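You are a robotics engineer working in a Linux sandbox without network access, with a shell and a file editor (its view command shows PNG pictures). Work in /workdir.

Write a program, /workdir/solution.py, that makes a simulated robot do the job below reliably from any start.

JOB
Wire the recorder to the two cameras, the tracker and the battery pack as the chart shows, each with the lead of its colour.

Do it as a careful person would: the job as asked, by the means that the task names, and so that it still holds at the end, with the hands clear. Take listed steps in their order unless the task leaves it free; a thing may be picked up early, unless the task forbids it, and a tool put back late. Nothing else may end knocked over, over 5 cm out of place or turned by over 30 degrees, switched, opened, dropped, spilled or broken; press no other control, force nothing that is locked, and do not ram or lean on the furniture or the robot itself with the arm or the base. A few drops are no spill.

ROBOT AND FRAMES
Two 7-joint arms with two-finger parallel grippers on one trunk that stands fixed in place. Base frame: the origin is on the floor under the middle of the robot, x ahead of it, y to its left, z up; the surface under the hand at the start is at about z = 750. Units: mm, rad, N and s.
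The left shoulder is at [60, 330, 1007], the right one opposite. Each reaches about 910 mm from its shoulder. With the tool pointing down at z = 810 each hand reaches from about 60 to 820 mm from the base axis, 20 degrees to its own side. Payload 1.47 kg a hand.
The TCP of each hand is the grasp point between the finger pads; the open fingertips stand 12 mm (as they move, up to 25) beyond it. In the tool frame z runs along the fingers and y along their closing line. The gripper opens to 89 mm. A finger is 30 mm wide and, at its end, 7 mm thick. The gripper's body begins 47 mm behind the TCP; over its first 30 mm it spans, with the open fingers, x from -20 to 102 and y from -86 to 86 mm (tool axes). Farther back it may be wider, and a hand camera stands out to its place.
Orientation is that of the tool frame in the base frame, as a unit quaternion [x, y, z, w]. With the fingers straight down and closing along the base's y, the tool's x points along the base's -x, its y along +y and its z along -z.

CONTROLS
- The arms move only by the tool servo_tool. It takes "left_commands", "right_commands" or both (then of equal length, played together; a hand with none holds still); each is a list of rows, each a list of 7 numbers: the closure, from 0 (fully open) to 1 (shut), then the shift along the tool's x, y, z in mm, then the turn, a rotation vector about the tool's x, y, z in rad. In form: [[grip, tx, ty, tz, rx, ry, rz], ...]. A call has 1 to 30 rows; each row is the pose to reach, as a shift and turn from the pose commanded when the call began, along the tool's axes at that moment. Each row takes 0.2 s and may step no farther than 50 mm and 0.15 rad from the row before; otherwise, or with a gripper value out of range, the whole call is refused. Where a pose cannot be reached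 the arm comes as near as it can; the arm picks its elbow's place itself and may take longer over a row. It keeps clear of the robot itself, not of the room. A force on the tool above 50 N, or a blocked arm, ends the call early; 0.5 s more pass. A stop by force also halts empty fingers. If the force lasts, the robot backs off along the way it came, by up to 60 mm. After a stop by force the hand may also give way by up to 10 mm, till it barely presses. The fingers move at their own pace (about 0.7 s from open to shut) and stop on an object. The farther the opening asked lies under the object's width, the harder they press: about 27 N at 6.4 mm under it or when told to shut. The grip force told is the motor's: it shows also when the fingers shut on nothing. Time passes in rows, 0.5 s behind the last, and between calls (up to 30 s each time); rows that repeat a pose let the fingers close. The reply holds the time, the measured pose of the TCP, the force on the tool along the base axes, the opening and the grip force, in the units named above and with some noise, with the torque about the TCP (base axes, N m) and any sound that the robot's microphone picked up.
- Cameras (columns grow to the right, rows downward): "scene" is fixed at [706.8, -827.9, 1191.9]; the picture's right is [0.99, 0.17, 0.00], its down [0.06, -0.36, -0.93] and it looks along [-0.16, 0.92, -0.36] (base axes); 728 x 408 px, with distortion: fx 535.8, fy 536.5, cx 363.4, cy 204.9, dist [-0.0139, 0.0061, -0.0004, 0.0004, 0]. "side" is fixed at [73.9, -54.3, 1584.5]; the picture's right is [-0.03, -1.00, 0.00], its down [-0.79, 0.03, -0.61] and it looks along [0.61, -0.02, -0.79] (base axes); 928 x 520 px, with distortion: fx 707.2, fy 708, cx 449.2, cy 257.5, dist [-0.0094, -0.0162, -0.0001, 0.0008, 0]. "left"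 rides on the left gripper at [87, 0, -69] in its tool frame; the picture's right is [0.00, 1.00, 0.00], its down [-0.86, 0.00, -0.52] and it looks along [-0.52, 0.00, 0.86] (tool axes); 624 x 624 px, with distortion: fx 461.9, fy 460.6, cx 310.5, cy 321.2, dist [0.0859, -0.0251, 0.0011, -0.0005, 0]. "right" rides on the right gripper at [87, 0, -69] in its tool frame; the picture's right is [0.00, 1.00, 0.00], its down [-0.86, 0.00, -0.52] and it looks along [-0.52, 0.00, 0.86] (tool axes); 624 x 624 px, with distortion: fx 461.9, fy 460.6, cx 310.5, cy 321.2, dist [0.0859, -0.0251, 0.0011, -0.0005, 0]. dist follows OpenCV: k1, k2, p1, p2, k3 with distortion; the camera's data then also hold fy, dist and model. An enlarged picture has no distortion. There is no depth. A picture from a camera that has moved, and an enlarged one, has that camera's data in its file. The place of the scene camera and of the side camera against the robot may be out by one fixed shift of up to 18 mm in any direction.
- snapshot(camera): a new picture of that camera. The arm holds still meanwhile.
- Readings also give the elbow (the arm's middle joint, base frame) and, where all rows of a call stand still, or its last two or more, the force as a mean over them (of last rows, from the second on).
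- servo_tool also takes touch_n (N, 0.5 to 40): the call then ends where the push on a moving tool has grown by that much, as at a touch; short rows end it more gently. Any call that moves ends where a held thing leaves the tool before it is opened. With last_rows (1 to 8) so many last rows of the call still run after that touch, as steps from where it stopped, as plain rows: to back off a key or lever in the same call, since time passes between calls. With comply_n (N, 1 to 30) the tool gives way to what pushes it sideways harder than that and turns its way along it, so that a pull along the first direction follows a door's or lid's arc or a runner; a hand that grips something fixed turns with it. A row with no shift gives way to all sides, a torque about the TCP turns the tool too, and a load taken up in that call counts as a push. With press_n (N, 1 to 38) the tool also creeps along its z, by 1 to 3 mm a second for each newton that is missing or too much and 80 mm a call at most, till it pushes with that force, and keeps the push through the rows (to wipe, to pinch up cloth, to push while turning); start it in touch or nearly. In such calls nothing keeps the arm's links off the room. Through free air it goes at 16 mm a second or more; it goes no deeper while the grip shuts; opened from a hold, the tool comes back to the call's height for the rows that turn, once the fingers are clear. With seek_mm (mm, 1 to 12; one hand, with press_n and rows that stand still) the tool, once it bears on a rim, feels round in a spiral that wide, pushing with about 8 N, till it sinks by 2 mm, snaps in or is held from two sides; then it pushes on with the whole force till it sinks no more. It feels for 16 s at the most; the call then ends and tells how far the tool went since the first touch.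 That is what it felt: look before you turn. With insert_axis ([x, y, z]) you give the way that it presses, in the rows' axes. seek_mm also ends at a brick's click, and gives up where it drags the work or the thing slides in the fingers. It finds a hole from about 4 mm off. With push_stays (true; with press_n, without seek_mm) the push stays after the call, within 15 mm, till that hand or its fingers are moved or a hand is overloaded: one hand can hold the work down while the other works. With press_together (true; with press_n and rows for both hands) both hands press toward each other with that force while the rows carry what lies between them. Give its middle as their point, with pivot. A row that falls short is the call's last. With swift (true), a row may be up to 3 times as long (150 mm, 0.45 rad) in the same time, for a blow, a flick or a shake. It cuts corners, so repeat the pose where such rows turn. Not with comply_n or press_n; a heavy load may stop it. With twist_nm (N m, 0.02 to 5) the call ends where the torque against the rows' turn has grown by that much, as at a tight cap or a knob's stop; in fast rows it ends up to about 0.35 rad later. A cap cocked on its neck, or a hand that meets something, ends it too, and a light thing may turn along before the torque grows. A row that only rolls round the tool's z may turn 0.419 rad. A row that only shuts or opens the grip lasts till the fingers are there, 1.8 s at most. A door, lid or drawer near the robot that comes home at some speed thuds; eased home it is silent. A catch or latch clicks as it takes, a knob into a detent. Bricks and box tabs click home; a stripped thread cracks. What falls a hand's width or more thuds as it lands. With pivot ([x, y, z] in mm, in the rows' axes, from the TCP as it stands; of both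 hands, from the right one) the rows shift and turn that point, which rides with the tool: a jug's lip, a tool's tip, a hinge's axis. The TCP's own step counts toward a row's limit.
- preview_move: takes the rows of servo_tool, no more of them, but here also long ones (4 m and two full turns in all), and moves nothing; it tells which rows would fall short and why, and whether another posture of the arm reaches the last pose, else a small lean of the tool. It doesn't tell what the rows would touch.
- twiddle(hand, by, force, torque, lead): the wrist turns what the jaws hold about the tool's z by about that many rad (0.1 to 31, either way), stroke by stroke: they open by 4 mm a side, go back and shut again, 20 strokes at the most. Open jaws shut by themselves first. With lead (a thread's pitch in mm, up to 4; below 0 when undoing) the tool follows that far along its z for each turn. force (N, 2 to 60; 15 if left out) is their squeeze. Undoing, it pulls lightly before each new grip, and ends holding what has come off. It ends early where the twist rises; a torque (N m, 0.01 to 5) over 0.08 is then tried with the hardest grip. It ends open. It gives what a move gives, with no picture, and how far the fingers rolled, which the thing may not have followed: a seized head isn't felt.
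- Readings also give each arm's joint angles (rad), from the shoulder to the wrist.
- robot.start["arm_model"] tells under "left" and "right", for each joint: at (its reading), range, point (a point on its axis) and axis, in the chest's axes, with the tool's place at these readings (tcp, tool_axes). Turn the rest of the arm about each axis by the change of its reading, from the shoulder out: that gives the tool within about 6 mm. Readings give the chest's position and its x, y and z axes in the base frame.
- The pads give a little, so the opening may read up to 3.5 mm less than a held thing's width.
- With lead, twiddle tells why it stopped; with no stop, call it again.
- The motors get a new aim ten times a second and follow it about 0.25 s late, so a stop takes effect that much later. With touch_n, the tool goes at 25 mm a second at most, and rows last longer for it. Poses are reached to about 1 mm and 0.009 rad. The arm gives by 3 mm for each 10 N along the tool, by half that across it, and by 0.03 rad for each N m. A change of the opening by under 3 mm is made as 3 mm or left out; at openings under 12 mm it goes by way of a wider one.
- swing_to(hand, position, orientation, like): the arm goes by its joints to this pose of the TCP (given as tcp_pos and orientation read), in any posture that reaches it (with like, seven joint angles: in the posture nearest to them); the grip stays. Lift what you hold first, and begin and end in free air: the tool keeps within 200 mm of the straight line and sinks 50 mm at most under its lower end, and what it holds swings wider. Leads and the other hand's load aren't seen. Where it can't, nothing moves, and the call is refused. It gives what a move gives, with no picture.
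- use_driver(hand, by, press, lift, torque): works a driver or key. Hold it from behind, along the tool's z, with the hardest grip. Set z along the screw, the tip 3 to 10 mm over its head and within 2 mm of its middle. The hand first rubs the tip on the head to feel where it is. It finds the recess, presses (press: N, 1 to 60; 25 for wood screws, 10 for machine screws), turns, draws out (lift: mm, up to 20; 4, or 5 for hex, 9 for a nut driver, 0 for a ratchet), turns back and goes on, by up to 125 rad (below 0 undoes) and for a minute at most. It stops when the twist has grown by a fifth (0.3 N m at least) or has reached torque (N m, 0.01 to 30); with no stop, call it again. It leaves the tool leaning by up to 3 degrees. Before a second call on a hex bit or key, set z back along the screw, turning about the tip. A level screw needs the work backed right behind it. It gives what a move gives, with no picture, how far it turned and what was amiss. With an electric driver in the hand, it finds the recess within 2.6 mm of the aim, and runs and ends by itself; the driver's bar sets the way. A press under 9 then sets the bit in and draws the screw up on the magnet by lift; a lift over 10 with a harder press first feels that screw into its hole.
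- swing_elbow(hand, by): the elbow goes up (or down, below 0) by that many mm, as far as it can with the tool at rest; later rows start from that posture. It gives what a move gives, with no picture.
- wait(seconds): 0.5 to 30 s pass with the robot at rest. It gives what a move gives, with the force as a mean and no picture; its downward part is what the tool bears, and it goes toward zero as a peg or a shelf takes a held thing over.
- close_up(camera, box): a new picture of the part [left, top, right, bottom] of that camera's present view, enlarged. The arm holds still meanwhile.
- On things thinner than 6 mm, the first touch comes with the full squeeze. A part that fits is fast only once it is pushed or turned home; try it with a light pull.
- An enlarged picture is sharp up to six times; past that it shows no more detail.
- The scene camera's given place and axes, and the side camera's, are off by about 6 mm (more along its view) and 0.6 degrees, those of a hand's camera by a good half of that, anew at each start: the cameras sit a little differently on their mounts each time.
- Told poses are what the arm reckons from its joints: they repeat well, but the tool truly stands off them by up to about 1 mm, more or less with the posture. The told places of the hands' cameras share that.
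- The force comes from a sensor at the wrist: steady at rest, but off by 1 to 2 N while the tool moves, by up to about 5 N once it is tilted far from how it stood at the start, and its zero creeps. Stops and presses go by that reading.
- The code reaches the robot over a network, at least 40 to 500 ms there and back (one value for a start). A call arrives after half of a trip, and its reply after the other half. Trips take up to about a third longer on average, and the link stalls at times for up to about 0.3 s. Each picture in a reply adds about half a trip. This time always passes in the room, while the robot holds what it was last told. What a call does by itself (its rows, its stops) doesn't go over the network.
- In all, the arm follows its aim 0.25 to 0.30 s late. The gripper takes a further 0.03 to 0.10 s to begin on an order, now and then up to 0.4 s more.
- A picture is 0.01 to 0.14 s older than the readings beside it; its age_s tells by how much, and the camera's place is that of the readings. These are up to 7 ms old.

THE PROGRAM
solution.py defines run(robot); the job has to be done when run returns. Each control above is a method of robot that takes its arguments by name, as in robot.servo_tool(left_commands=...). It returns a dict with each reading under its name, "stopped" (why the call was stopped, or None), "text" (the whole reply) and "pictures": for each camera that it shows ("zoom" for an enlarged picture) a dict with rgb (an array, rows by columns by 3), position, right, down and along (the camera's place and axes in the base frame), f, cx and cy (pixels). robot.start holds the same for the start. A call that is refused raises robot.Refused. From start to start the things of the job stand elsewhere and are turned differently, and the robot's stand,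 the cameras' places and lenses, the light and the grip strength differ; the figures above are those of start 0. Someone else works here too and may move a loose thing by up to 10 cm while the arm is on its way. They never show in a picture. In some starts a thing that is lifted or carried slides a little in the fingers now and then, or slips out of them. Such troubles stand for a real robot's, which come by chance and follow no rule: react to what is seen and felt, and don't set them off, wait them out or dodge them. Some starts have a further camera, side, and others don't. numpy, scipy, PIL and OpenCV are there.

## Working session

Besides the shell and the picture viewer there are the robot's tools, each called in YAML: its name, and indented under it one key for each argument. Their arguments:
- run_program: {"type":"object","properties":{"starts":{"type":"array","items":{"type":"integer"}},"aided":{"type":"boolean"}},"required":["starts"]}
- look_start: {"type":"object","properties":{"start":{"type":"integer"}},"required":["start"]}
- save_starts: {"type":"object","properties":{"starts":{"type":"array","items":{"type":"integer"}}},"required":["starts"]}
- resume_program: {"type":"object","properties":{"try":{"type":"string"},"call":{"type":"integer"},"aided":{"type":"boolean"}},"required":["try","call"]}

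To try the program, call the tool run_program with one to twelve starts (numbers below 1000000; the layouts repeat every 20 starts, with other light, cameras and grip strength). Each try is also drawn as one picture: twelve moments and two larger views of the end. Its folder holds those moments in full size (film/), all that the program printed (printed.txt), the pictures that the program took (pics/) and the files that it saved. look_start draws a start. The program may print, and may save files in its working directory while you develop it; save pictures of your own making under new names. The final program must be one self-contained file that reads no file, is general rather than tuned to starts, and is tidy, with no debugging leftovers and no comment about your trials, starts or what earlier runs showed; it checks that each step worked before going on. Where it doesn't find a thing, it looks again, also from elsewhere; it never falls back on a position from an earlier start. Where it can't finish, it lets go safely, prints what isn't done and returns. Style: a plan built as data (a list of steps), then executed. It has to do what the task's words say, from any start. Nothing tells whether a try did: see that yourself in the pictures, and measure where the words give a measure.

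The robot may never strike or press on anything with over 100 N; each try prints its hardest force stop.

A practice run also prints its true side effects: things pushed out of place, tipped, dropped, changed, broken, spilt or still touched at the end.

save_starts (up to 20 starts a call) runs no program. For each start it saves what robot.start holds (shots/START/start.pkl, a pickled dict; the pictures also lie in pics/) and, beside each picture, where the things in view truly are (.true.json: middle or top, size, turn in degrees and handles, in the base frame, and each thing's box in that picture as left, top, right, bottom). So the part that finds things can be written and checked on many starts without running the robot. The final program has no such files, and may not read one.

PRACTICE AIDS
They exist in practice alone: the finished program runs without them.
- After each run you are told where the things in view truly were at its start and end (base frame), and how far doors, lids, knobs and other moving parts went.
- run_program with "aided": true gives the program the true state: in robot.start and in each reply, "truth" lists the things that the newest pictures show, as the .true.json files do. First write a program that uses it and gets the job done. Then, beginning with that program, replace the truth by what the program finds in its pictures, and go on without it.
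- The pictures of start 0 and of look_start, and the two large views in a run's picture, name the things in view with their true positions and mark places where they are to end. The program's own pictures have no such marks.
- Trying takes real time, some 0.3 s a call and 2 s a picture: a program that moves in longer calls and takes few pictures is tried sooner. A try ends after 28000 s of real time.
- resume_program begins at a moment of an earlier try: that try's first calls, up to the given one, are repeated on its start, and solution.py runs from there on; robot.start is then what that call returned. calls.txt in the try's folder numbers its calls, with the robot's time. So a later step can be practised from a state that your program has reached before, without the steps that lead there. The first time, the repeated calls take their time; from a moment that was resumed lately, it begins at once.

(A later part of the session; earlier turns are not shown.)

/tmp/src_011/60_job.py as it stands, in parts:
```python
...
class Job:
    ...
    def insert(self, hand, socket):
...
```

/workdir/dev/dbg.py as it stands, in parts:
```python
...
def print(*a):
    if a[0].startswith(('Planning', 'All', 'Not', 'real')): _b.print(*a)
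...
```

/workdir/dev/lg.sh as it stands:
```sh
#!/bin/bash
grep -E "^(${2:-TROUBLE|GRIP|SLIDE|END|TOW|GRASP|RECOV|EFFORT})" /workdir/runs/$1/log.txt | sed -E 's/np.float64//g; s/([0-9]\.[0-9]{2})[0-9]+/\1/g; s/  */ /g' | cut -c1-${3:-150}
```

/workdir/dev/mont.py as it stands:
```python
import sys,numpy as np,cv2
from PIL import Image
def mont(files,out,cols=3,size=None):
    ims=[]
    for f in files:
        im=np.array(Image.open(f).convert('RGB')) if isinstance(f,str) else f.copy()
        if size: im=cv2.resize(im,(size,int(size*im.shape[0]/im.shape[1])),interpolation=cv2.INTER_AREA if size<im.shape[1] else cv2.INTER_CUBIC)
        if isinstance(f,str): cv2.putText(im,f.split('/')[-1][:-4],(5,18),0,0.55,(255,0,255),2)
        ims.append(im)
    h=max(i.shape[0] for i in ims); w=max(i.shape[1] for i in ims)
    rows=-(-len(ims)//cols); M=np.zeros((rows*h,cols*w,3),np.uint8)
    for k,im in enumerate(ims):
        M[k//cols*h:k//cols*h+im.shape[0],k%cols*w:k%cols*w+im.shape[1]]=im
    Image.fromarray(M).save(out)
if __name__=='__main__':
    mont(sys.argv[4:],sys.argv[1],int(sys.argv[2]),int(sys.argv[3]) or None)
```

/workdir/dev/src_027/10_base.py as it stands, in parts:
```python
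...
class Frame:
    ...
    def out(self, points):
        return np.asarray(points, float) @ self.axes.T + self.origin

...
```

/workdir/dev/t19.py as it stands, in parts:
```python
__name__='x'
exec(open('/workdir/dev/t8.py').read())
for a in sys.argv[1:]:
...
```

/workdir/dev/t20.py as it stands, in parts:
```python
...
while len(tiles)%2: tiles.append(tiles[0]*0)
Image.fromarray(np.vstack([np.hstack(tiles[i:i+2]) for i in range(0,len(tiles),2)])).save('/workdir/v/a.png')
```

```bash
cd /workdir; for s in 80 83; do echo == $s; dev/lg.sh 030_start$s 'STEP|TROUBLE|FAULT|LEAD y|SEEN|GRASP|GRIP|TOW|DRAG|PUT|HANG|RECOV' 130 | sed -n '/lay the yellow/,/STEP carry/p' | grep -v "^STEP l" | head -n 75; done; grep -n "50 N\|force on the tool [^c]" runs/030_start80/log.txt | sed -E 's/ q\[[^]]*\] e\[[^]]*\]//g' | cut -c1-330
```

```text
== 80
SEEN yellow network False [-15.76 106.21 7. ] -167.81 0.11
GRASP [ -5.76 109.93 28.73] [-167.82 8. 4. ] 22 16.31
GRIP left network 16.0 [ 19.46 -0. -25.02] -0.5 0.12 [ 0. -7.69 -3.96]
HANG left ((0.10), 50) [275. 71.38 440. ] [-122.4 -28.16 29.67]
PUT left 50 (-20, 0) [ 9.46 124.17 31.53]
LEAD yellow [('network', array([-5., 99., 7.]), 170, False, (0.11)), ('network', array([291., 91., 7.]), -6, False, (0.13))] {}
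FAULT sabotaged yellow 50
DRAG left [-5.02 99.45 7. ] [47.63 27.5 0. ]
GRASP [ 42.5 106.5 25.7] [180. -0. 0.] 42 -2.07
LEAD yellow [('network', array([ 37., 131., 7.]), 173, False, (0.09)), ('network', array([299., 96., 8.]), -52, True, (0.11))] {}
STEP take one of its plugs
SEEN yellow network False [ 36.14 132.34 7. ] 174.15 0.12
GRASP [ 43.6 131.58 25.7 ] [174.16 -0. 0. ] 27 -8.1
GRIP left network 16.0 [ 20.02 -0. -19. ] 0.7 0.49 [ 0. -0.1 -0.05]
PUT left 0 (0, 0) [ 43.63 131.57 25.7 ]
SEEN yellow network False [ 35.88 132.8 7. ] 174.78 0.13
GRASP [ 43.35 132.11 25.7 ] [174.79 -0. 0. ] 27 -8.1
GRIP left network 16.0 [ 20.44 -0. -18.66] 0.7 0.48 [-0. -0.01 -0.26]
PUT left 0 (0, 0) [ 43.79 132.07 25.7 ]
SEEN yellow network False [ 35.54 133.59 7. ] 175.34 0.12
GRASP [ 43.02 132.98 25.7 ] [175.35 -0. 0. ] 27 -8.1
GRIP left network 16.0 [ 20.52 0. -19.23] 1.0 0.5 [ 0. 0.1 -0.21]
STEP take its other plug
HANG left ((0.17), 10) [251.06 112.84 440. ] [-170.23 -40. -0.63]
TOW [291. 125. 0.] [271. 125. 0.] 180
SEEN yellow network True [239.52 157.78 8. ] -7.00 0.12
SEEN yellow network True [239.15 157.86 8. ] -7.32 0.12
SEEN yellow network True [239.47 157.89 8. ] -7.39 0.11
GRASP [232.03 158.86 25.7 ] [172.61 -0. 0. ] 25 -7.5
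PUT right 50 (20, 0) [230.51 165.68 31.53]
SEEN yellow network False [231.66 180.07 7. ] 2.70 0.13
GRASP [224.17 179.72 25.7 ] [-177.3 -0. 0. ] 22 -6.6
GRIP right network 16.0 [-20. 0. -19.53] -1.3 0.13 [180. 0.11 0.04]
STEP carry it over the rail
== 83
SEEN yellow network False [-25.19 180.54 7. ] -177.10 0.11
GRASP [-17.7 180.92 25.7 ] [-177.11 -0. 0. ] 27 -8.1
GRIP left network 15.9 [ 19.99 -0. -18.29] 0.5 0.13 [ 0. 0.04 -0.11]
HANG left ((0.10), -40) [266.38 205. 440. ] [131.76 -22.29 -40.16]
PUT left -50 (0, 0) [ 9.99 145.99 31.53]
LEAD yellow [('network', array([-19., 204., 7.]), -137, False, (0.26)), ('network', array([314., 187., 7.]), 39, False, (0.11))] {
FAULT sabotaged yellow -50
STEP take one of its plugs
SEEN yellow network True [-19.4 201.52 8. ] -135.22 0.17
GRASP [-14.08 206.8 25.7 ] [-135.22 -0. 0. ] 25 -7.5
PUT left -50 (0, 0) [ -3.63 197.16 31.53]
SEEN yellow network True [-21.72 213.36 8. ] -138.43 0.16
GRASP [-18.17 216.51 27.55] [-138.44 -8. 0. ] 25 -2.7
PUT left -50 (0, 0) [ -7.57 208.06 31.53]
SEEN yellow network True [-27.16 224.95 8. ] -136.90 0.13
GRASP [-26.06 225.99 28.88] [-136.9 -16. 0. ] 25 2.09
TROUBLE the yellow plug stays on its side
HANG left ((0.16), -50) [275. 218.62 440. ] [124.02 -15.14 -42.9 ]
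PUT left 50 (-40, 60) [-46.42 114.69 31.53]
LEAD yellow [('network', array([-56., 94., 8.]), -174, True, (0.12)), ('network', array([271., 177., 7.]), 39, False, (0.12))] {}
STEP take one of its plugs
SEEN blue USB-C False [ 34.45 231.13 5. ] -179.26 0.10
GRASP [ 38.47 229.66 26.83] [-179.27 -0. -4. ] 20 10.41
GRIP left USB-C 14.4 [ 20.27 0. -21.69] 0.4 0.19 [-0. -0.19 4.13]
STEP take its other plug
TOW [413.43 238. 5.5 ] [206.7 162.76 5.5 ] 200
SEEN blue USB-A False [189.7 176.7 5.5] 23.82 0.08
SEEN blue USB-A False [190. 176.84 5.5 ] 23.61 0.08
GRASP [184.96 174.64 25.7 ] [-156.38 -0. 0. ] 28 -8.4
GRIP right USB-A 17.1 [-19.95 0. -20.02] 1.6 0.12 [180. 0.23 0.04]
STEP carry it over the rail
STEP take one of its plugs
SEEN yellow network False [272.92 177.05 7. ] 38.13 0.09
GRASP [264.74 170.63 27.55] [-141.87 -8. 0. ] 27 -3.3
GRIP right network 15.9 [-19.76 -0. -23.64] 1.0 0.11 [180. -8.15 -0.14]
STEP take its other plug
HANG right ((0.09), -20) [ 85.78 136.06 440. ] [160.77 4.47 -19.51]
TOW [ 49. 160. 0.] [ 68.32 154.82 0. ] -15
SEEN yellow network True [ 67.16 147.07 8. ] 132.57 0.14
SEEN yellow network True [ 67.01 146.95 8. ] 132.05 0.13
SEEN yellow network True [ 66.76 146.69 8. ] 132.25 0.12
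GRASP [ 71.8 141.13 25.7 ] [132.26 -0. 0. ] 25 -7.5
PUT left 50 (-20, 40) [ 43.42 117.2 31.53]
SEEN yellow network False [58.9 94.82 7. ] 155.19 0.24
TROUBLE the yellow plug is not where it was
STEP take its other plug
HANG right ((0.09), -20) [ 85.78 141.06 440. ] [160.77 4.49 -19.51]
TOW [ 49. 165. 0.] [ 68.32 159.82 0. ] -15
SEEN yellow network False [ 75.78 157.09 7. ] 136.73 0.26
TROUBLE the yellow plug is not where it was
HANG right ((0.09), -20) [ 85.78 141.06 440. ] [160.77 4.49 -19.51]
PUT right 0 (-20, 0) [300.24 145. 25.7 ]
LEAD yellow [('network', array([ 55., 139., 7.]), 115, False, (0.11)), ('network', array([320., 161., 7.]), 11, False, (0.16))] {'
STEP take one of its plugs
SEEN yellow network False [ 53.97 140.5 7. ] 115.75 0.12
GRASP [ 57.22 133.74 25.7 ] [115.75 -0. 0. ] 27 -8.1
GRIP left network 15.9 [ 20.41 0. -19.07] 1.6 0.46 [ 0. -0.19 0.13]
PUT left 0 (0, 0) [ 57.4 133.37 25.7 ]
SEEN yellow network False [ 53.7 140.51 7. ] 114.74 0.10
GRASP [ 56.84 133.7 25.7 ] [114.75 -0. 0. ] 27 -8.1
GRIP left network 15.9 [ 19.93 0. -19.18] 1.2 0.43 [-0. 0.36 0.31]
PUT left 0 (0, 0) [ 56.81 133.76 25.7 ]
SEEN yellow network False [ 53.64 140.31 7. ] 113.24 0.10
GRASP [ 56.6 133.42 25.7 ] [113.25 -0. 0. ] 22 -6.6
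GRIP left network 15.9 [ 19.49 -0. -18.49] 0.8 0.42 [ 0. 0.03 -0.16]
STEP take its other plug
HANG left ((0.11), 10) [251.06 152.84 440. ] [-171.22 -39.88 -3.35]
TOW [291. 165. 0.] [262.02 157.24 0. ] 195
SEEN yellow network False [226.31 173.4 7. ] -17.36 0.25
TROUBLE the yellow plug is not where it was
STEP take its other plug
HANG left ((0.11), 10) [251.06 152.84 440. ] [-171.22 -39.88 -3.35]
TOW [291. 165. 0.] [262.02 157.24 0. ] 195
SEEN yellow network False [191.85 109.53 7. ] -49.89 0.10
SEEN yellow network False [191.93 109.03 7. ] -49.28 0.10
425:570s 284 shift<let_go<put_down  | R [224.2 130.0 71.5] [172.5 -0.2 -50.1] F[0.2 1.3 0.1] w20.4/1 || stops so far: 1, the hardest at 50 N / stopped in row 4 (right hand): the force on the tool passed its limit at 50 N (the readings are from after the stop); the commanded pose is now the measured one
426:572s 285 jaws<look_at_plug<take  | R [224.4 134.5 74.2] [172.7 -0.3 -50.5] F[1.3 10.8 -0.1] w34.0/0 || stops so far: 1, the hardest at 50 N
427:574s 286 try_move<look_from<look_at_plug  | R [231.7 154.4 132.6] [172.5 0.0 0.3] F[0.2 0.5 -0.4] w35.1/0 || stops so far: 1, the hardest at 50 N
428:575s 287 rest<look_from<look_at_plug {'seconds': 0.5} | L [-37.8 124.7 210.0] [-179.8 -0.0 0.1] F[-0.6 -0.0 0.1] w16.0/28 | R [231.2 154.6 132.3] [172.5 0.2 0.4] F[-0.1 0.5 0.0] w35.1/0 || stops so far: 1, the hardest at 50 N
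433:578s 289 jaws<close_on<pick  | R [231.3 154.6 132.3] [172.5 0.2 0.4] F[-0.1 0.4 0.1] w22.4/0 || stops so far: 1, the hardest at 50 N
434:579s 290 try_move<move<close_on  | R [224.3 179.2 101.5] [-176.8 0.1 0.0] F[0.1 0.6 0.1] w22.4/0 || stops so far: 1, the hardest at 50 N
435:583s 291 try_move<close_on<pick {'touch_n': 5} | R [224.5 179.7 29.4] [-177.5 0.1 0.0] F[-0.3 0.7 -0.1] w22.4/0 || stops so far: 1, the hardest at 50 N
436:584s 292 try_move<close_on<pick {'touch_n': 5} | R [224.4 179.7 26.5] [-176.9 0.1 0.0] F[0.1 0.6 -0.1] w22.4/0 || stops so far: 1, the hardest at 50 N
437:586s 293 jaws<close_on<pick  | R [224.3 179.7 26.7] [-176.9 0.1 0.0] F[0.1 0.5 0.0] w16.0/28 || stops so far: 1, the hardest at 50 N
438:588s 294 try_move<move<pick  | R [223.8 179.1 101.6] [-176.9 0.1 0.0] F[-0.2 0.2 -0.2] w16.0/28 || stops so far: 1, the hardest at 50 N
443:591s 296 try_move<move<carry  | L [-88.2 87.4 220.1] [-168.5 -0.1 0.1] F[-0.3 -0.1 0.3] w16.0/28 | R [214.5 150.1 220.1] [-168.2 -0.4 -0.1] F[-0.6 0.6 0.0] w16.0/28 || stops so far: 1, the hardest at 50 N
444:594s 297 try_move<move<carry  | L [-33.7 -71.4 219.5] [-179.7 0.0 -0.1] F[-0.6 -0.1 -0.3] w16.0/29 | R [275.2 -69.7 220.3] [-179.8 0.1 0.1] F[-0.3 0.3 0.1] w16.0/28 || stops so far: 1, the hardest at 50 N
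445:598s 298 try_move<move<carry  | L [0.4 -70.5 160.3] [90.3 0.1 -0.0] F[-0.3 -0.1 0.0] w16.0/28 | R [241.3 -70.1 160.0] [-90.0 0.1 0.2] F[-0.1 0.3 -0.4] w16.0/28 || stops so far: 1, the hardest at 50 N
446:600s 299 try_move<move<carry  | L [1.0 -62.4 109.2] [89.8 -0.0 0.3] F[-0.4 0.5 -0.2] w16.0/28 | R [239.9 -60.1 119.8] [-90.1 -0.1 -0.3] F[-0.2 0.2 0.1] w16.0/28 || stops so far: 1, the hardest at 50 N
448:601s 300 try_move<move<find_socket  | L [0.1 -58.5 89.9] [90.3 -0.4 0.4] F[-0.3 0.3 0.3] w16.0/28 || stops so far: 1, the hardest at 50 N
452:604s 302 try_move<find_socket<plug_in  | L [1.8 -49.9 50.8] [90.2 13.4 0.5] F[0.1 0.0 0.2] w16.0/28 || stops so far: 1, the hardest at 50 N
453:605s 303 shift<push_in<find_socket  | L [0.9 -47.3 51.8] [90.2 13.3 0.6] F[-0.3 0.1 0.5] w16.0/28 || stops so far: 1, the hardest at 50 N
455:607s 304 shift<push_in<find_socket  | L [0.7 -45.4 51.7] [90.1 13.3 0.6] F[-0.4 -0.0 -0.1] w16.0/28 || stops so far: 1, the hardest at 50 N
457:608s 305 shift<push_in<find_socket  | L [1.2 -42.6 51.4] [90.2 13.3 0.6] F[-0.4 0.1 0.1] w16.0/28 || stops so far: 1, the hardest at 50 N
459:609s 306 shift<push_in<find_socket  | L [0.9 -40.4 52.6] [90.1 13.3 0.6] F[-0.4 -0.3 0.2] w16.0/28 || stops so far: 1, the hardest at 50 N
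461:610s 307 shift<push_in<find_socket  | L [0.4 -37.9 51.1] [90.2 13.3 0.6] F[-0.5 -0.1 0.0] w16.0/28 || stops so far: 1, the hardest at 50 N
463:611s 308 shift<push_in<find_socket  | L [0.1 -34.6 52.1] [90.2 13.2 0.6] F[0.1 -0.1 0.1] w16.0/28 || stops so far: 1, the hardest at 50 N
465:612s 309 shift<push_in<find_socket  | L [0.7 -33.2 51.7] [90.2 13.2 0.6] F[-1.4 -2.0 -0.9] w16.0/28 || stops so far: 1, the hardest at 50 N
467:614s 310 shift<push_in<find_socket  | L [0.8 -32.3 51.9] [90.2 13.0 0.5] F[-1.6 -4.2 -2.2] w16.0/28 || stops so far: 1, the hardest at 50 N
469:615s 311 shift<push_in<find_socket  | L [0.8 -29.5 51.7] [90.2 13.1 0.5] F[-0.8 -3.7 -1.2] w16.0/28 || stops so far: 1, the hardest at 50 N
471:616s 312 shift<push_in<find_socket  | L [0.6 -28.9 51.8] [89.9 13.0 0.5] F[-0.6 -6.6 -1.4] w16.0/28 || stops so far: 1, the hardest at 50 N
473:617s 313 shift<push_in<find_socket  | L [0.4 -28.4 52.1] [89.7 12.7 0.5] F[0.3 -8.8 -1.8] w16.0/28 || stops so far: 1, the hardest at 50 N
475:618s 314 shift<push_in<find_socket  | L [0.4 -27.8 52.1] [89.7 12.7 0.5] F[-1.1 -11.6 -0.1] w16.0/28 || stops so far: 1, the hardest at 50 N
477:619s 315 shift<push_in<find_socket  | L [0.3 -26.9 52.0] [89.5 12.5 0.5] F[-0.4 -14.5 -0.6] w16.0/27 || stops so far: 1, the hardest at 50 N
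479:621s 316 shift<push_in<find_socket  | L [0.3 -22.9 51.8] [89.7 12.7 0.4] F[-0.5 -11.7 -0.6] w16.0/28 || heard: snap / stops so far: 1, the hardest at 50 N
481:622s 317 shift<push_in<find_socket  | L [0.7 -23.2 51.3] [90.3 13.6 0.6] F[-0.7 3.3 -0.3] w16.0/28 || stops so far: 1, the hardest at 50 N
483:623s 318 shift<push_in<find_socket  | L [0.7 -23.2 51.3] [90.3 13.6 0.7] F[-2.8 1.1 1.0] w16.0/28 || stops so far: 1, the hardest at 50 N
484:624s 319 shift<push_in<find_socket  | L [0.6 -23.3 51.4] [90.2 13.5 0.6] F[-0.2 2.1 0.3] w16.0/28 || stops so far: 1, the hardest at 50 N
485:625s 320 shift<push_in<find_socket  | L [0.5 -23.1 51.5] [90.0 13.2 0.5] F[1.6 -1.6 -1.0] w16.0/28 || stops so far: 1, the hardest at 50 N
486:626s 321 shift<push_in<find_socket  | L [0.6 -23.2 51.5] [90.1 13.3 0.5] F[0.4 -0.2 0.0] w16.0/28 || stops so far: 1, the hardest at 50 N
487:628s 322 jaws<let_go<plug_in  | L [0.6 -23.2 51.5] [90.1 13.3 0.6] F[-0.4 0.3 0.0] w24.8/0 || stops so far: 1, the hardest at 50 N
488:630s 323 shift<let_go<plug_in  | L [1.4 -40.6 124.8] [90.2 13.3 0.6] F[-0.4 0.3 0.0] w24.8/0 || stops so far: 1, the hardest at 50 N
489:633s 324 try_move<park<plug_in  | L [-140.1 37.9 259.9] [175.1 -0.1 -0.0] F[-0.3 -0.0 0.1] w24.8/0 || stops so far: 1, the hardest at 50 N
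491:635s 325 try_move<move<find_socket  | R [165.8 -57.6 90.2] [-89.7 0.0 0.1] F[0.1 0.1 -0.5] w16.0/28 || stops so far: 1, the hardest at 50 N
495:638s 327 try_move<find_socket<plug_in  | R [165.0 -45.3 55.7] [-89.7 5.3 -0.2] F[-0.1 0.6 -0.1] w16.0/28 || stops so far: 1, the hardest at 50 N
496:639s 328 shift<push_in<find_socket  | R [166.2 -42.7 56.9] [-89.8 5.5 -0.3] F[0.1 0.5 -0.3] w16.0/28 || stops so far: 1, the hardest at 50 N
498:641s 329 shift<push_in<find_socket  | R [165.8 -40.7 56.6] [-89.8 5.5 -0.3] F[0.1 0.4 -0.3] w16.0/28 || stops so far: 1, the hardest at 50 N
500:642s 330 shift<push_in<find_socket  | R [165.1 -38.1 57.4] [-89.8 5.5 -0.3] F[-0.0 0.4 0.0] w16.0/28 || stops so far: 1, the hardest at 50 N
502:643s 331 shift<push_in<find_socket  | R [165.8 -35.6 57.2] [-89.8 5.5 -0.3] F[-0.0 0.3 -0.5] w16.0/27 || stops so far: 1, the hardest at 50 N
504:644s 332 shift<push_in<find_socket  | R [165.4 -33.2 57.0] [-89.8 5.5 -0.3] F[-0.1 0.4 -0.4] w16.0/28 || stops so far: 1, the hardest at 50 N
506:645s 333 shift<push_in<find_socket  | R [165.0 -30.4 57.1] [-89.8 5.5 -0.3] F[0.1 0.7 -0.3] w16.0/28 || stops so far: 1, the hardest at 50 N
508:646s 334 shift<push_in<find_socket  | R [165.6 -28.3 57.1] [-89.8 5.5 -0.3] F[-0.1 0.4 -0.3] w16.0/28 || stops so far: 1, the hardest at 50 N
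510:648s 335 shift<push_in<find_socket  | R [165.3 -26.5 56.3] [-89.6 5.7 -0.4] F[-1.1 -2.1 -0.8] w16.0/28 || stops so far: 1, the hardest at 50 N
512:649s 336 shift<push_in<find_socket  | R [165.3 -25.5 56.4] [-89.7 5.8 -0.3] F[-0.7 -4.7 -0.1] w16.0/27 || stops so far: 1, the hardest at 50 N
514:650s 337 shift<push_in<find_socket  | R [165.2 -22.9 56.5] [-89.7 5.8 -0.3] F[-1.5 -5.7 1.1] w16.0/28 || stops so far: 1, the hardest at 50 N
516:651s 338 shift<push_in<find_socket  | R [165.2 -22.2 56.6] [-89.9 6.0 -0.3] F[-0.8 -9.7 2.9] w16.0/28 || stops so far: 1, the hardest at 50 N
518:652s 339 shift<push_in<find_socket  | R [165.1 -21.6 56.8] [-89.8 6.3 -0.3] F[-1.3 -11.7 2.1] w16.0/28 || stops so far: 1, the hardest at 50 N
520:653s 340 shift<push_in<find_socket  | R [165.0 -20.6 57.0] [-89.9 6.6 -0.4] F[-1.2 -15.1 3.7] w16.0/27 || stops so far: 1, the hardest at 50 N
522:655s 341 shift<push_in<find_socket  | R [165.3 -19.8 56.9] [-89.9 6.9 -0.5] F[-2.1 -18.0 3.6] w16.0/28 || stops so far: 1, the hardest at 50 N
524:656s 342 shift<push_in<find_socket  | R [165.2 -16.0 56.7] [-89.9 6.7 -0.4] F[-0.6 -13.2 1.2] w16.0/28 || heard: snap / stops so far: 1, the hardest at 50 N
526:657s 343 shift<push_in<find_socket  | R [165.1 -16.8 56.3] [-89.7 5.3 -0.2] F[0.2 6.3 -3.8] w16.0/28 || stops so far: 1, the hardest at 50 N
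528:658s 344 shift<push_in<find_socket  | R [165.1 -16.8 56.4] [-89.7 5.3 -0.4] F[-0.8 -1.1 2.2] w16.0/28 || stops so far: 1, the hardest at 50 N
529:659s 345 shift<push_in<find_socket  | R [165.0 -16.7 56.4] [-89.7 5.3 -0.2] F[0.4 2.7 -0.8] w16.0/28 || stops so far: 1, the hardest at 50 N
530:660s 346 shift<push_in<find_socket  | R [165.0 -16.7 56.4] [-89.7 5.5 -0.3] F[-0.2 0.6 0.1] w16.0/28 || stops so far: 1, the hardest at 50 N
< truncated lines 172-341 >
...0.3 -11.0 -0.6] w17.2/28 || stops so far: 1, the hardest at 50 N
847:1026s 542 shift<push_in<find_socket  | L [204.8 -24.0 56.6] [89.4 -0.9 -0.5] F[0.8 -12.6 0.3] w16.8/28 || stops so far: 1, the hardest at 50 N
849:1027s 543 shift<push_in<find_socket  | L [204.8 -23.5 56.7] [89.3 -1.2 -0.5] F[0.8 -14.6 -0.9] w16.8/28 || stops so far: 1, the hardest at 50 N
851:1028s 544 shift<push_in<find_socket  | L [204.8 -19.6 56.4] [89.6 -0.9 -0.4] F[-0.9 -13.1 -0.1] w16.8/28 || heard: snap / stops so far: 1, the hardest at 50 N
853:1029s 545 shift<push_in<find_socket  | L [205.1 -20.2 56.0] [90.3 0.1 -0.4] F[-1.6 3.0 0.8] w16.8/27 || stops so far: 1, the hardest at 50 N
855:1030s 546 shift<push_in<find_socket  | L [205.0 -20.2 56.0] [90.2 0.0 -0.5] F[0.6 2.5 0.1] w16.8/28 || stops so far: 1, the hardest at 50 N
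856:1031s 547 shift<push_in<find_socket  | L [205.0 -20.2 56.1] [90.0 -0.0 -0.4] F[-0.3 1.0 0.3] w16.8/28 || stops so far: 1, the hardest at 50 N
857:1033s 548 jaws<let_go<plug_in  | L [205.0 -20.2 56.1] [90.0 -0.2 -0.4] F[-0.4 0.1 0.3] w26.0/0 || stops so far: 1, the hardest at 50 N
858:1035s 549 shift<let_go<plug_in  | L [204.6 -20.2 131.5] [90.0 -0.1 -0.5] F[-0.3 0.3 -0.2] w26.0/0 || stops so far: 1, the hardest at 50 N
859:1038s 550 try_move<park<plug_in  | L [-139.2 38.2 259.9] [175.3 -0.3 0.0] F[-0.1 -0.0 -0.4] w26.0/0 || stops so far: 1, the hardest at 50 N
861:1040s 551 try_move<move<find_socket  | R [366.1 -49.9 91.5] [-89.6 0.5 -0.2] F[-0.2 0.8 -0.2] w14.0/28 || stops so far: 1, the hardest at 50 N
865:1043s 553 try_move<find_socket<plug_in  | R [365.9 -41.0 55.4] [-90.1 0.3 -0.2] F[-0.0 0.8 0.0] w14.0/28 || stops so far: 1, the hardest at 50 N
866:1044s 554 shift<push_in<find_socket  | R [365.2 -38.5 56.8] [-90.0 0.4 -0.3] F[-0.3 0.6 -0.3] w14.0/28 || stops so far: 1, the hardest at 50 N
868:1045s 555 shift<push_in<find_socket  | R [364.8 -35.1 55.6] [-90.0 0.4 -0.3] F[-0.3 0.6 0.1] w14.0/28 || stops so far: 1, the hardest at 50 N
870:1046s 556 shift<push_in<find_socket  | R [365.5 -33.3 56.5] [-90.1 0.3 -0.2] F[-0.0 0.6 -0.3] w14.0/28 || stops so far: 1, the hardest at 50 N
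872:1047s 557 shift<push_in<find_socket  | R [364.9 -30.7 56.8] [-90.0 0.4 -0.3] F[-0.2 0.5 -0.2] w14.0/28 || stops so far: 1, the hardest at 50 N
874:1048s 558 shift<push_in<find_socket  | R [364.9 -28.1 56.5] [-90.1 0.3 -0.2] F[-0.1 0.7 0.1] w14.0/28 || stops so far: 1, the hardest at 50 N
876:1050s 559 shift<push_in<find_socket  | R [365.9 -26.2 56.6] [-90.0 0.4 -0.3] F[-0.2 -0.2 0.9] w14.0/28 || stops so far: 1, the hardest at 50 N
878:1051s 560 shift<push_in<find_socket  | R [366.0 -24.6 56.6] [-90.1 0.3 -0.2] F[-0.6 -2.8 2.4] w14.0/28 || stops so far: 1, the hardest at 50 N
880:1052s 561 shift<push_in<find_socket  | R [366.0 -24.5 56.8] [-90.2 0.6 -0.3] F[-0.7 -5.8 2.6] w14.0/28 || stops so far: 1, the hardest at 50 N
882:1053s 562 shift<push_in<find_socket  | R [365.9 -24.3 56.9] [-90.3 0.9 -0.5] F[-2.5 -11.6 4.7] w14.0/28 || stops so far: 1, the hardest at 50 N
884:1054s 563 shift<push_in<find_socket  | R [365.8 -27.4 55.7] [-90.0 0.3 -0.2] F[-0.3 0.8 -0.2] w14.0/28 || stops so far: 1, the hardest at 50 N
886:1056s 564 shift<push_in<find_socket  | R [365.8 -37.4 56.5] [-90.1 0.3 -0.2] F[-0.3 0.7 0.1] w14.0/28 || stops so far: 1, the hardest at 50 N
887:1057s 565 try_move<find_socket<plug_in  | R [366.1 -40.6 56.1] [-89.6 0.8 -0.5] F[-0.3 0.8 -0.1] w14.0/28 || stops so far: 1, the hardest at 50 N
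888:1058s 566 shift<push_in<find_socket  | R [365.4 -37.8 55.0] [-89.6 0.8 -0.5] F[-0.1 0.8 0.2] w14.0/28 || stops so far: 1, the hardest at 50 N
890:1060s 567 shift<push_in<find_socket  | R [365.9 -35.2 54.9] [-89.6 0.8 -0.5] F[-0.0 1.0 0.1] w14.0/28 || stops so far: 1, the hardest at 50 N
892:1061s 568 shift<push_in<find_socket  | R [365.6 -32.8 54.9] [-89.6 0.8 -0.5] F[-0.4 1.0 -0.1] w14.0/28 || stops so far: 1, the hardest at 50 N
894:1062s 569 shift<push_in<find_socket  | R [365.1 -30.7 55.7] [-89.5 0.8 -0.5] F[-0.3 1.1 -0.4] w14.0/28 || stops so far: 1, the hardest at 50 N
896:1063s 570 shift<push_in<find_socket  | R [364.7 -27.9 55.1] [-89.6 0.8 -0.5] F[0.1 0.8 -0.1] w14.0/28 || stops so far: 1, the hardest at 50 N
898:1064s 571 shift<push_in<find_socket  | R [366.4 -25.3 56.3] [-89.6 0.7 -0.4] F[-0.5 -1.5 2.7] w14.0/28 || stops so far: 1, the hardest at 50 N
900:1065s 572 shift<push_in<find_socket  | R [366.1 -24.4 56.5] [-89.7 0.7 -0.4] F[0.3 -3.5 4.4] w14.0/28 || stops so far: 1, the hardest at 50 N
902:1067s 573 shift<push_in<find_socket  | R [365.9 -24.3 56.5] [-90.0 0.7 -0.4] F[-1.0 -6.5 4.3] w14.0/28 || stops so far: 1, the hardest at 50 N
904:1068s 574 shift<push_in<find_socket  | R [365.8 -24.1 56.7] [-90.1 1.1 -0.4] F[-2.0 -10.7 5.3] w14.0/28 || stops so far: 1, the hardest at 50 N
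906:1069s 575 shift<push_in<find_socket  | R [365.8 -23.7 56.6] [-90.2 1.4 -0.6] F[-2.2 -13.8 5.3] w14.0/28 || stops so far: 1, the hardest at 50 N
908:1071s 576 shift<push_in<find_socket  | R [366.1 -28.1 55.5] [-89.8 0.4 -0.4] F[-0.1 1.0 0.0] w14.0/28 || stops so far: 1, the hardest at 50 N
910:1073s 577 shift<push_in<find_socket  | R [365.1 -37.5 54.5] [-89.7 0.5 -0.3] F[-0.0 0.6 -0.2] w14.0/27 || stops so far: 1, the hardest at 50 N
911:1074s 578 try_move<find_socket<plug_in  | R [365.6 -40.4 55.4] [-89.8 0.4 -0.4] F[-0.2 1.1 -0.4] w14.0/28 || stops so far: 1, the hardest at 50 N
912:1075s 579 shift<push_in<find_socket  | R [365.1 -37.2 57.1] [-89.7 0.4 -0.4] F[-0.1 0.6 -0.1] w14.0/28 || stops so far: 1, the hardest at 50 N
914:1076s 580 shift<push_in<find_socket  | R [366.0 -35.1 58.4] [-89.8 0.5 -0.3] F[-0.3 0.6 -0.1] w14.0/28 || stops so far: 1, the hardest at 50 N
916:1078s 581 shift<push_in<find_socket  | R [365.6 -32.1 57.4] [-89.7 0.5 -0.3] F[-0.1 0.7 -0.1] w14.0/28 || stops so far: 1, the hardest at 50 N
918:1079s 582 shift<push_in<find_socket  | R [365.2 -29.9 58.4] [-89.7 0.5 -0.3] F[-0.2 0.4 -0.2] w14.0/28 || stops so far: 1, the hardest at 50 N
920:1080s 583 shift<push_in<find_socket  | R [365.0 -27.3 58.0] [-89.8 0.4 -0.4] F[-0.1 0.6 0.0] w14.0/28 || stops so far: 1, the hardest at 50 N
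922:1081s 584 shift<push_in<find_socket  | R [365.5 -25.2 58.3] [-89.8 0.4 -0.4] F[-0.2 0.5 -0.4] w14.0/28 || stops so far: 1, the hardest at 50 N
924:1082s 585 shift<push_in<find_socket  | R [365.7 -24.2 56.7] [-90.0 0.8 -0.5] F[1.1 -2.3 -1.5] w14.0/28 || stops so far: 1, the hardest at 50 N
926:1084s 586 shift<push_in<find_socket  | R [365.9 -23.6 56.8] [-89.9 1.0 -0.5] F[-1.4 -6.4 1.0] w14.0/28 || stops so far: 1, the hardest at 50 N
928:1085s 587 shift<push_in<find_socket  | R [365.8 -23.5 56.9] [-90.0 1.2 -0.6] F[-2.5 -10.7 3.0] w14.0/28 || stops so far: 1, the hardest at 50 N
930:1086s 588 shift<push_in<find_socket  | R [365.9 -23.4 57.2] [-90.1 1.4 -0.7] F[-3.6 -14.8 4.5] w14.0/28 || stops so far: 1, the hardest at 50 N
932:1087s 589 shift<push_in<find_socket  | R [365.6 -27.0 55.3] [-89.7 0.4 -0.4] F[-0.1 0.6 -0.3] w14.0/28 || stops so far: 1, the hardest at 50 N
934:1088s 590 shift<push_in<find_socket  | R [366.0 -36.6 56.3] [-89.8 0.4 -0.3] F[-0.1 0.7 0.0] w14.0/28 || stops so far: 1, the hardest at 50 N
935:1090s 591 try_move<find_socket<plug_in  | R [366.1 -40.3 56.0] [-89.8 0.5 -0.3] F[-0.0 0.7 -0.1] w14.0/28 || stops so far: 1, the hardest at 50 N
936:1091s 592 shift<push_in<find_socket  | R [365.4 -37.6 56.0] [-89.7 0.4 -0.4] F[-0.1 0.8 -0.1] w14.0/28 || stops so far: 1, the hardest at 50 N
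938:1092s 593 shift<push_in<find_socket  | R [366.8 -35.6 55.7] [-89.8 0.6 -0.4] F[0.2 0.8 -0.3] w14.0/28 || stops so far: 1, the hardest at 50 N
940:1093s 594 shift<push_in<find_socket  | R [367.1 -33.1 57.4] [-89.7 0.5 -0.3] F[-0.1 0.8 0.1] w14.0/28 || stops so far: 1, the hardest at 50 N
942:1094s 595 shift<push_in<find_socket  | R [366.9 -29.9 55.8] [-89.7 0.5 -0.3] F[0.1 0.8 0.1] w14.0/28 || stops so far: 1, the hardest at 50 N
944:1096s 596 shift<push_in<find_socket  | R [366.6 -27.6 56.9] [-89.7 0.5 -0.3] F[-0.3 0.7 -0.3] w14.0/28 || stops so far: 1, the hardest at 50 N
946:1097s 597 shift<push_in<find_socket  | R [366.5 -25.5 56.9] [-89.8 0.5 -0.3] F[-0.2 -0.6 0.2] w14.0/28 || stops so far: 1, the hardest at 50 N
948:1098s 598 shift<push_in<find_socket  | R [367.3 -24.6 55.7] [-89.8 0.7 -0.4] F[-1.2 -2.6 0.6] w14.0/28 || stops so far: 1, the hardest at 50 N
950:1099s 599 shift<push_in<find_socket  | R [367.2 -24.5 55.8] [-90.0 1.0 -0.5] F[-1.3 -6.4 1.6] w14.0/28 || stops so far: 1, the hardest at 50 N
952:1100s 600 shift<push_in<find_socket  | R [367.6 -24.5 55.5] [-90.1 1.2 -0.6] F[-1.9 -9.7 3.0] w14.0/27 || stops so far: 1, the hardest at 50 N
954:1101s 601 shift<push_in<find_socket  | R [367.6 -24.3 55.6] [-90.2 1.6 -0.7] F[-3.7 -15.4 4.3] w14.0/28 || stops so far: 1, the hardest at 50 N
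956:1103s 602 shift<push_in<find_socket  | R [367.8 -28.0 54.2] [-89.8 0.4 -0.4] F[-0.0 0.7 -0.3] w14.0/27 || stops so far: 1, the hardest at 50 N
958:1104s 603 shift<push_in<find_socket  | R [367.9 -37.0 55.0] [-89.8 0.5 -0.3] F[0.1 0.7 0.0] w14.0/28 || stops so far: 1, the hardest at 50 N
959:1105s 604 try_move<find_socket<plug_in  | R [365.9 -40.0 55.3] [-89.8 0.5 -0.3] F[0.4 0.9 -0.1] w14.0/28 || stops so far: 1, the hardest at 50 N
960:1106s 605 shift<push_in<find_socket  | R [364.4 -37.2 56.9] [-89.7 0.5 -0.3] F[-0.0 1.0 -0.1] w14.0/28 || stops so far: 1, the hardest at 50 N
962:1107s 606 shift<push_in<find_socket  | R [363.8 -35.3 56.6] [-89.7 0.5 -0.5] F[-0.0 0.8 -0.2] w14.0/28 || stops so far: 1, the hardest at 50 N
964:1109s 607 shift<push_in<find_socket  | R [364.7 -32.5 56.5] [-89.8 0.6 -0.4] F[0.1 0.8 -0.2] w14.0/28 || stops so far: 1, the hardest at 50 N
966:1110s 608 shift<push_in<find_socket  | R [364.2 -30.3 56.3] [-89.7 0.4 -0.4] F[0.1 0.6 -0.1] w14.0/28 || stops so far: 1, the hardest at 50 N
968:1111s 609 shift<push_in<find_socket  | R [363.7 -27.5 56.2] [-89.7 0.4 -0.4] F[0.3 0.7 -0.2] w14.0/28 || stops so far: 1, the hardest at 50 N
970:1112s 610 shift<push_in<find_socket  | R [363.9 -26.0 56.5] [-89.8 0.5 -0.3] F[-0.2 -1.8 2.4] w14.0/28 || stops so far: 1, the hardest at 50 N
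972:1113s 611 shift<push_in<find_socket  | R [364.2 -24.3 56.6] [-89.8 0.6 -0.4] F[-0.4 -2.8 1.2] w14.0/28 || stops so far: 1, the hardest at 50 N
974:1114s 612 shift<push_in<find_socket  | R [364.5 -23.5 56.8] [-89.8 0.8 -0.4] F[-1.2 -6.7 2.5] w14.0/28 || stops so far: 1, the hardest at 50 N
976:1116s 613 shift<push_in<find_socket  | R [364.6 -23.2 56.9] [-90.0 1.2 -0.5] F[-0.6 -8.4 1.7] w14.0/28 || stops so far: 1, the hardest at 50 N
978:1117s 614 shift<push_in<find_socket  | R [364.9 -21.7 56.9] [-90.0 1.2 -0.5] F[-1.6 -10.5 2.4] w14.0/28 || stops so far: 1, the hardest at 50 N
980:1118s 615 shift<push_in<find_socket  | R [365.1 -21.1 57.0] [-90.0 1.4 -0.6] F[-2.0 -13.3 2.2] w14.0/28 || stops so far: 1, the hardest at 50 N
982:1119s 616 shift<push_in<find_socket  | R [365.0 -17.8 57.3] [-90.1 1.6 -0.4] F[-0.1 -11.2 1.3] w14.0/28 || heard: snap / stops so far: 1, the hardest at 50 N
984:1120s 617 shift<push_in<find_socket  | R [364.9 -18.5 56.9] [-89.7 0.2 -0.1] F[2.5 7.4 -4.3] w14.0/28 || stops so far: 1, the hardest at 50 N
986:1121s 618 shift<push_in<find_socket  | R [365.1 -18.4 56.9] [-89.6 0.4 -0.5] F[-2.5 -0.1 2.2] w14.0/28 || stops so far: 1, the hardest at 50 N
987:1122s 619 shift<push_in<find_socket  | R [365.0 -18.4 56.9] [-89.8 0.4 -0.3] F[0.5 3.5 -1.1] w14.0/28 || stops so far: 1, the hardest at 50 N
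988:1124s 620 shift<push_in<find_socket  | R [365.1 -18.3 56.9] [-89.7 0.4 -0.4] F[-2.1 -1.2 2.7] w14.0/28 || stops so far: 1, the hardest at 50 N
989:1125s 621 shift<push_in<find_socket  | R [365.0 -18.4 57.0] [-89.8 0.4 -0.4] F[-0.5 1.2 0.0] w14.0/28 || stops so far: 1, the hardest at 50 N
990:1126s 622 jaws<let_go<plug_in  | R [364.9 -19.2 56.8] [-89.8 0.4 -0.4] F[0.1 0.7 0.0] w22.8/0 || stops so far: 1, the hardest at 50 N
991:1128s 623 shift<let_go<plug_in  | R [365.2 -19.2 131.0] [-89.8 0.4 -0.4] F[-0.1 0.6 0.0] w22.8/0 || stops so far: 1, the hardest at 50 N
992:1131s 624 try_move<park<plug_in  | R [470.4 -49.5 240.3] [-169.8 -0.1 -0.1] F[-0.1 1.0 -0.1] w22.8/0 || stops so far: 1, the hardest at 50 N
993:1133s 625 settle<park<plug_in {'hand': 'right', 'position': [697.0506789081414, -343.709371055211, 990.1328939744608], 'like': [0.13, 0.63, -0.2, 1.13, 0.12, 1.42, 0.5], 'orientation': [0.9541026962795126, -0.29947962360094577, 0.0, 0.0]} | L [-139.1 38.1 260.5] [175.2 -0.0 0.1] F[-0.3 0.3 -0.1] w26.0/0 | R [470.5 -49.4 240.
995:1134s 626 jaws<survey<execute  | L [-139.1 38.1 260.5] [175.2 -0.0 0.1] F[-0.4 0.1 -0.1] w88.8/0 || stops so far: 1, the hardest at 50 N
996:1138s 627 try_move<look_from<survey  | L [90.7 13.7 235.2] [90.4 -30.9 0.4] F[-0.7 0.3 -0.2] w88.8/0 || stops so far: 1, the hardest at 50 N
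997:1140s 628 rest<look_from<survey {'seconds': 0.5} | L [90.7 13.9 235.4] [90.3 -30.9 0.2] F[-0.4 -0.0 -0.3] w88.8/0 | R [470.7 -49.4 240.1] [-169.8 -0.1 -0.0] F[-0.1 0.8 0.3] w22.8/0 || stops so far: 1, the hardest at 50 N
1000:1145s 630 try_move<look_from<survey  | L [90.4 80.0 236.4] [-113.1 -31.2 -0.1] F[-0.6 -0.1 -0.1] w88.8/0 || stops so far: 1, the hardest at 50 N
1001:1147s 631 try_move<look_from<survey  | L [90.3 90.0 235.4] [-90.1 -30.6 -0.2] F[-0.0 0.1 -0.2] w88.8/0 || stops so far: 1, the hardest at 50 N
1002:1148s 632 rest<look_from<survey {'seconds': 0.5} | L [90.2 90.5 235.6] [-90.2 -30.7 -0.1] F[-0.3 0.1 -0.1] w88.8/0 | R [470.7 -49.4 240.1] [-169.8 -0.1 -0.0] F[-0.0 0.7 -0.1] w22.8/0 || stops so far: 1, the hardest at 50 N
1005:1153s 634 try_move<park<survey  | L [-140.1 39.2 259.6] [175.2 -0.1 -0.0] F[-0.2 0.1 0.2] w88.8/0 || stops so far: 1, the hardest at 50 N
1006:1157s 635 settle<park<survey {'hand': 'left', 'position': [328.08386730019004, 150.3184540031172, 1010.1328939744608], 'like': [-1.43, 0.87, 2.33, 2.37, -0.59, 1.48, 0.3], 'orientation': [0.9068502805330945, -0.42145292583756977, 0.0, 0.0]} | L [-139.5 38.8 261.1] [174.9 -0.1 -0.0] F[-0.6 0.2 -0.4] w88.8/0 | R [470.7 -49.4 
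1007:1158s 636 jaws<survey<execute  | R [470.8 -49.5 240.2] [-169.8 -0.1 -0.0] F[-0.2 0.8 -0.1] w88.8/0 || stops so far: 1, the hardest at 50 N
1008:1160s 637 try_move<look_from<survey  | R [311.8 -50.1 236.9] [179.7 -30.9 -0.4] F[0.4 0.4 -0.2] w88.8/0 || stops so far: 1, the hardest at 50 N
1009:1162s 638 rest<look_from<survey {'seconds': 0.5} | L [-139.3 38.6 260.7] [174.9 -0.0 0.0] F[-0.3 -0.1 -0.3] w88.8/0 | R [311.5 -49.4 236.4] [-180.0 -30.8 0.1] F[-0.0 0.6 -0.1] w88.8/0 || stops so far: 1, the hardest at 50 N
1012:1166s 640 try_move<look_from<survey  | R [389.8 90.6 236.3] [-89.6 -31.0 -0.1] F[-0.1 1.3 0.0] w88.8/0 || stops so far: 1, the hardest at 50 N
1013:1167s 641 rest<look_from<survey {'seconds': 0.5} | L [-139.2 38.6 260.7] [174.9 -0.0 0.0] F[-0.3 0.3 -0.2] w88.8/0 | R [390.0 90.0 236.3] [-89.9 -31.0 -0.0] F[-0.1 1.0 -0.2] w88.8/0 || stops so far: 1, the hardest at 50 N
1016:1172s 643 try_move<park<survey  | R [470.9 -48.9 240.7] [-169.7 -0.3 -0.1] F[0.1 1.0 -0.1] w88.8/0 || stops so far: 1, the hardest at 50 N
```

```bash
cd /workdir; cat > dev/pic.py <<'EOF'
# pic.py RUN PATTERN [first count cols size]: pictures just before log lines that match
import sys,re,os
sys.path.insert(0,'/workdir/dev')
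from mont import mont
run=sys.argv[1]; P=f'/workdir/runs/{run}/pics'
pics=sorted((f for f in os.listdir(P) if f.endswith('.png') and not f.startswith('000')),key=lambda f:int(f.split('_')[0]))
k=-1; out=[]
for l in open(f'/workdir/runs/{run}/log.txt'):
    if "{'camera'" in l: k+=1
    if re.search(sys.argv[2],l) and k>=0 and pics[k] not in [o[0] for o in out]: out.append((pics[k],re.sub(r' +',' ',re.sub(r'(\.\d\d)\d+',r'\1',l.strip()))[:90]))
a=[int(x) for x in sys.argv[3:]]+[0,12,4,380][len(sys.argv)-3:]
print(len(out)); out=out[a[0]:a[0]+a[1]]
for o in out: print(*o)
mont([P+'/'+o[0] for o in out],'/workdir/v/a.png',a[2],a[3])
EOF
python3 dev/pic.py 030_start83 '^(GRIP left net|GRIP right net|TROUBLE|SEEN yellow.*0\.2)' 0 16 4 360
```

```text
34
184_zoom.png GRIP left network 15.9 [ 19.99 -0. -18.29] 0.5 0.13 [ 0. 0.04 -0.11]
257_left.png TROUBLE the yellow plug stays on its side
405_zoom.png GRIP right network 15.9 [-19.76 -0. -23.64] 1.0 0.11 [180. -8.15 -0.14]
438_left.png SEEN yellow network False [58.9 94.82 7. ] 155.19 0.24
441_left.png TROUBLE the yellow plug is not where it was
452_left.png SEEN yellow network False [ 75.78 157.09 7. ] 136.73 0.26
455_left.png TROUBLE the yellow plug is not where it was
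499_zoom.png GRIP left network 15.9 [ 20.41 0. -19.07] 1.6 0.46 [ 0. -0.19 0.13]
516_zoom.png GRIP left network 15.9 [ 19.93 0. -19.18] 1.2 0.43 [-0. 0.36 0.31]
532_zoom.png GRIP left network 15.9 [ 19.49 -0. -18.49] 0.8 0.42 [ 0. 0.03 -0.16]
543_right.png SEEN yellow network False [226.31 173.4 7. ] -17.36 0.25
546_right.png TROUBLE the yellow plug is not where it was
571_zoom.png GRIP right network 15.9 [-19.81 -0. -18.58] 1.7 0.38 [180. -0.24 -0.09]
580_right.png SEEN yellow network False [194.98 110.22 7. ] -47.85 0.25
591_right.png SEEN yellow network False [195.27 110.13 7. ] -47.42 0.25
603_right.png SEEN yellow network False [195.49 110.05 7. ] -47.03 0.26
```

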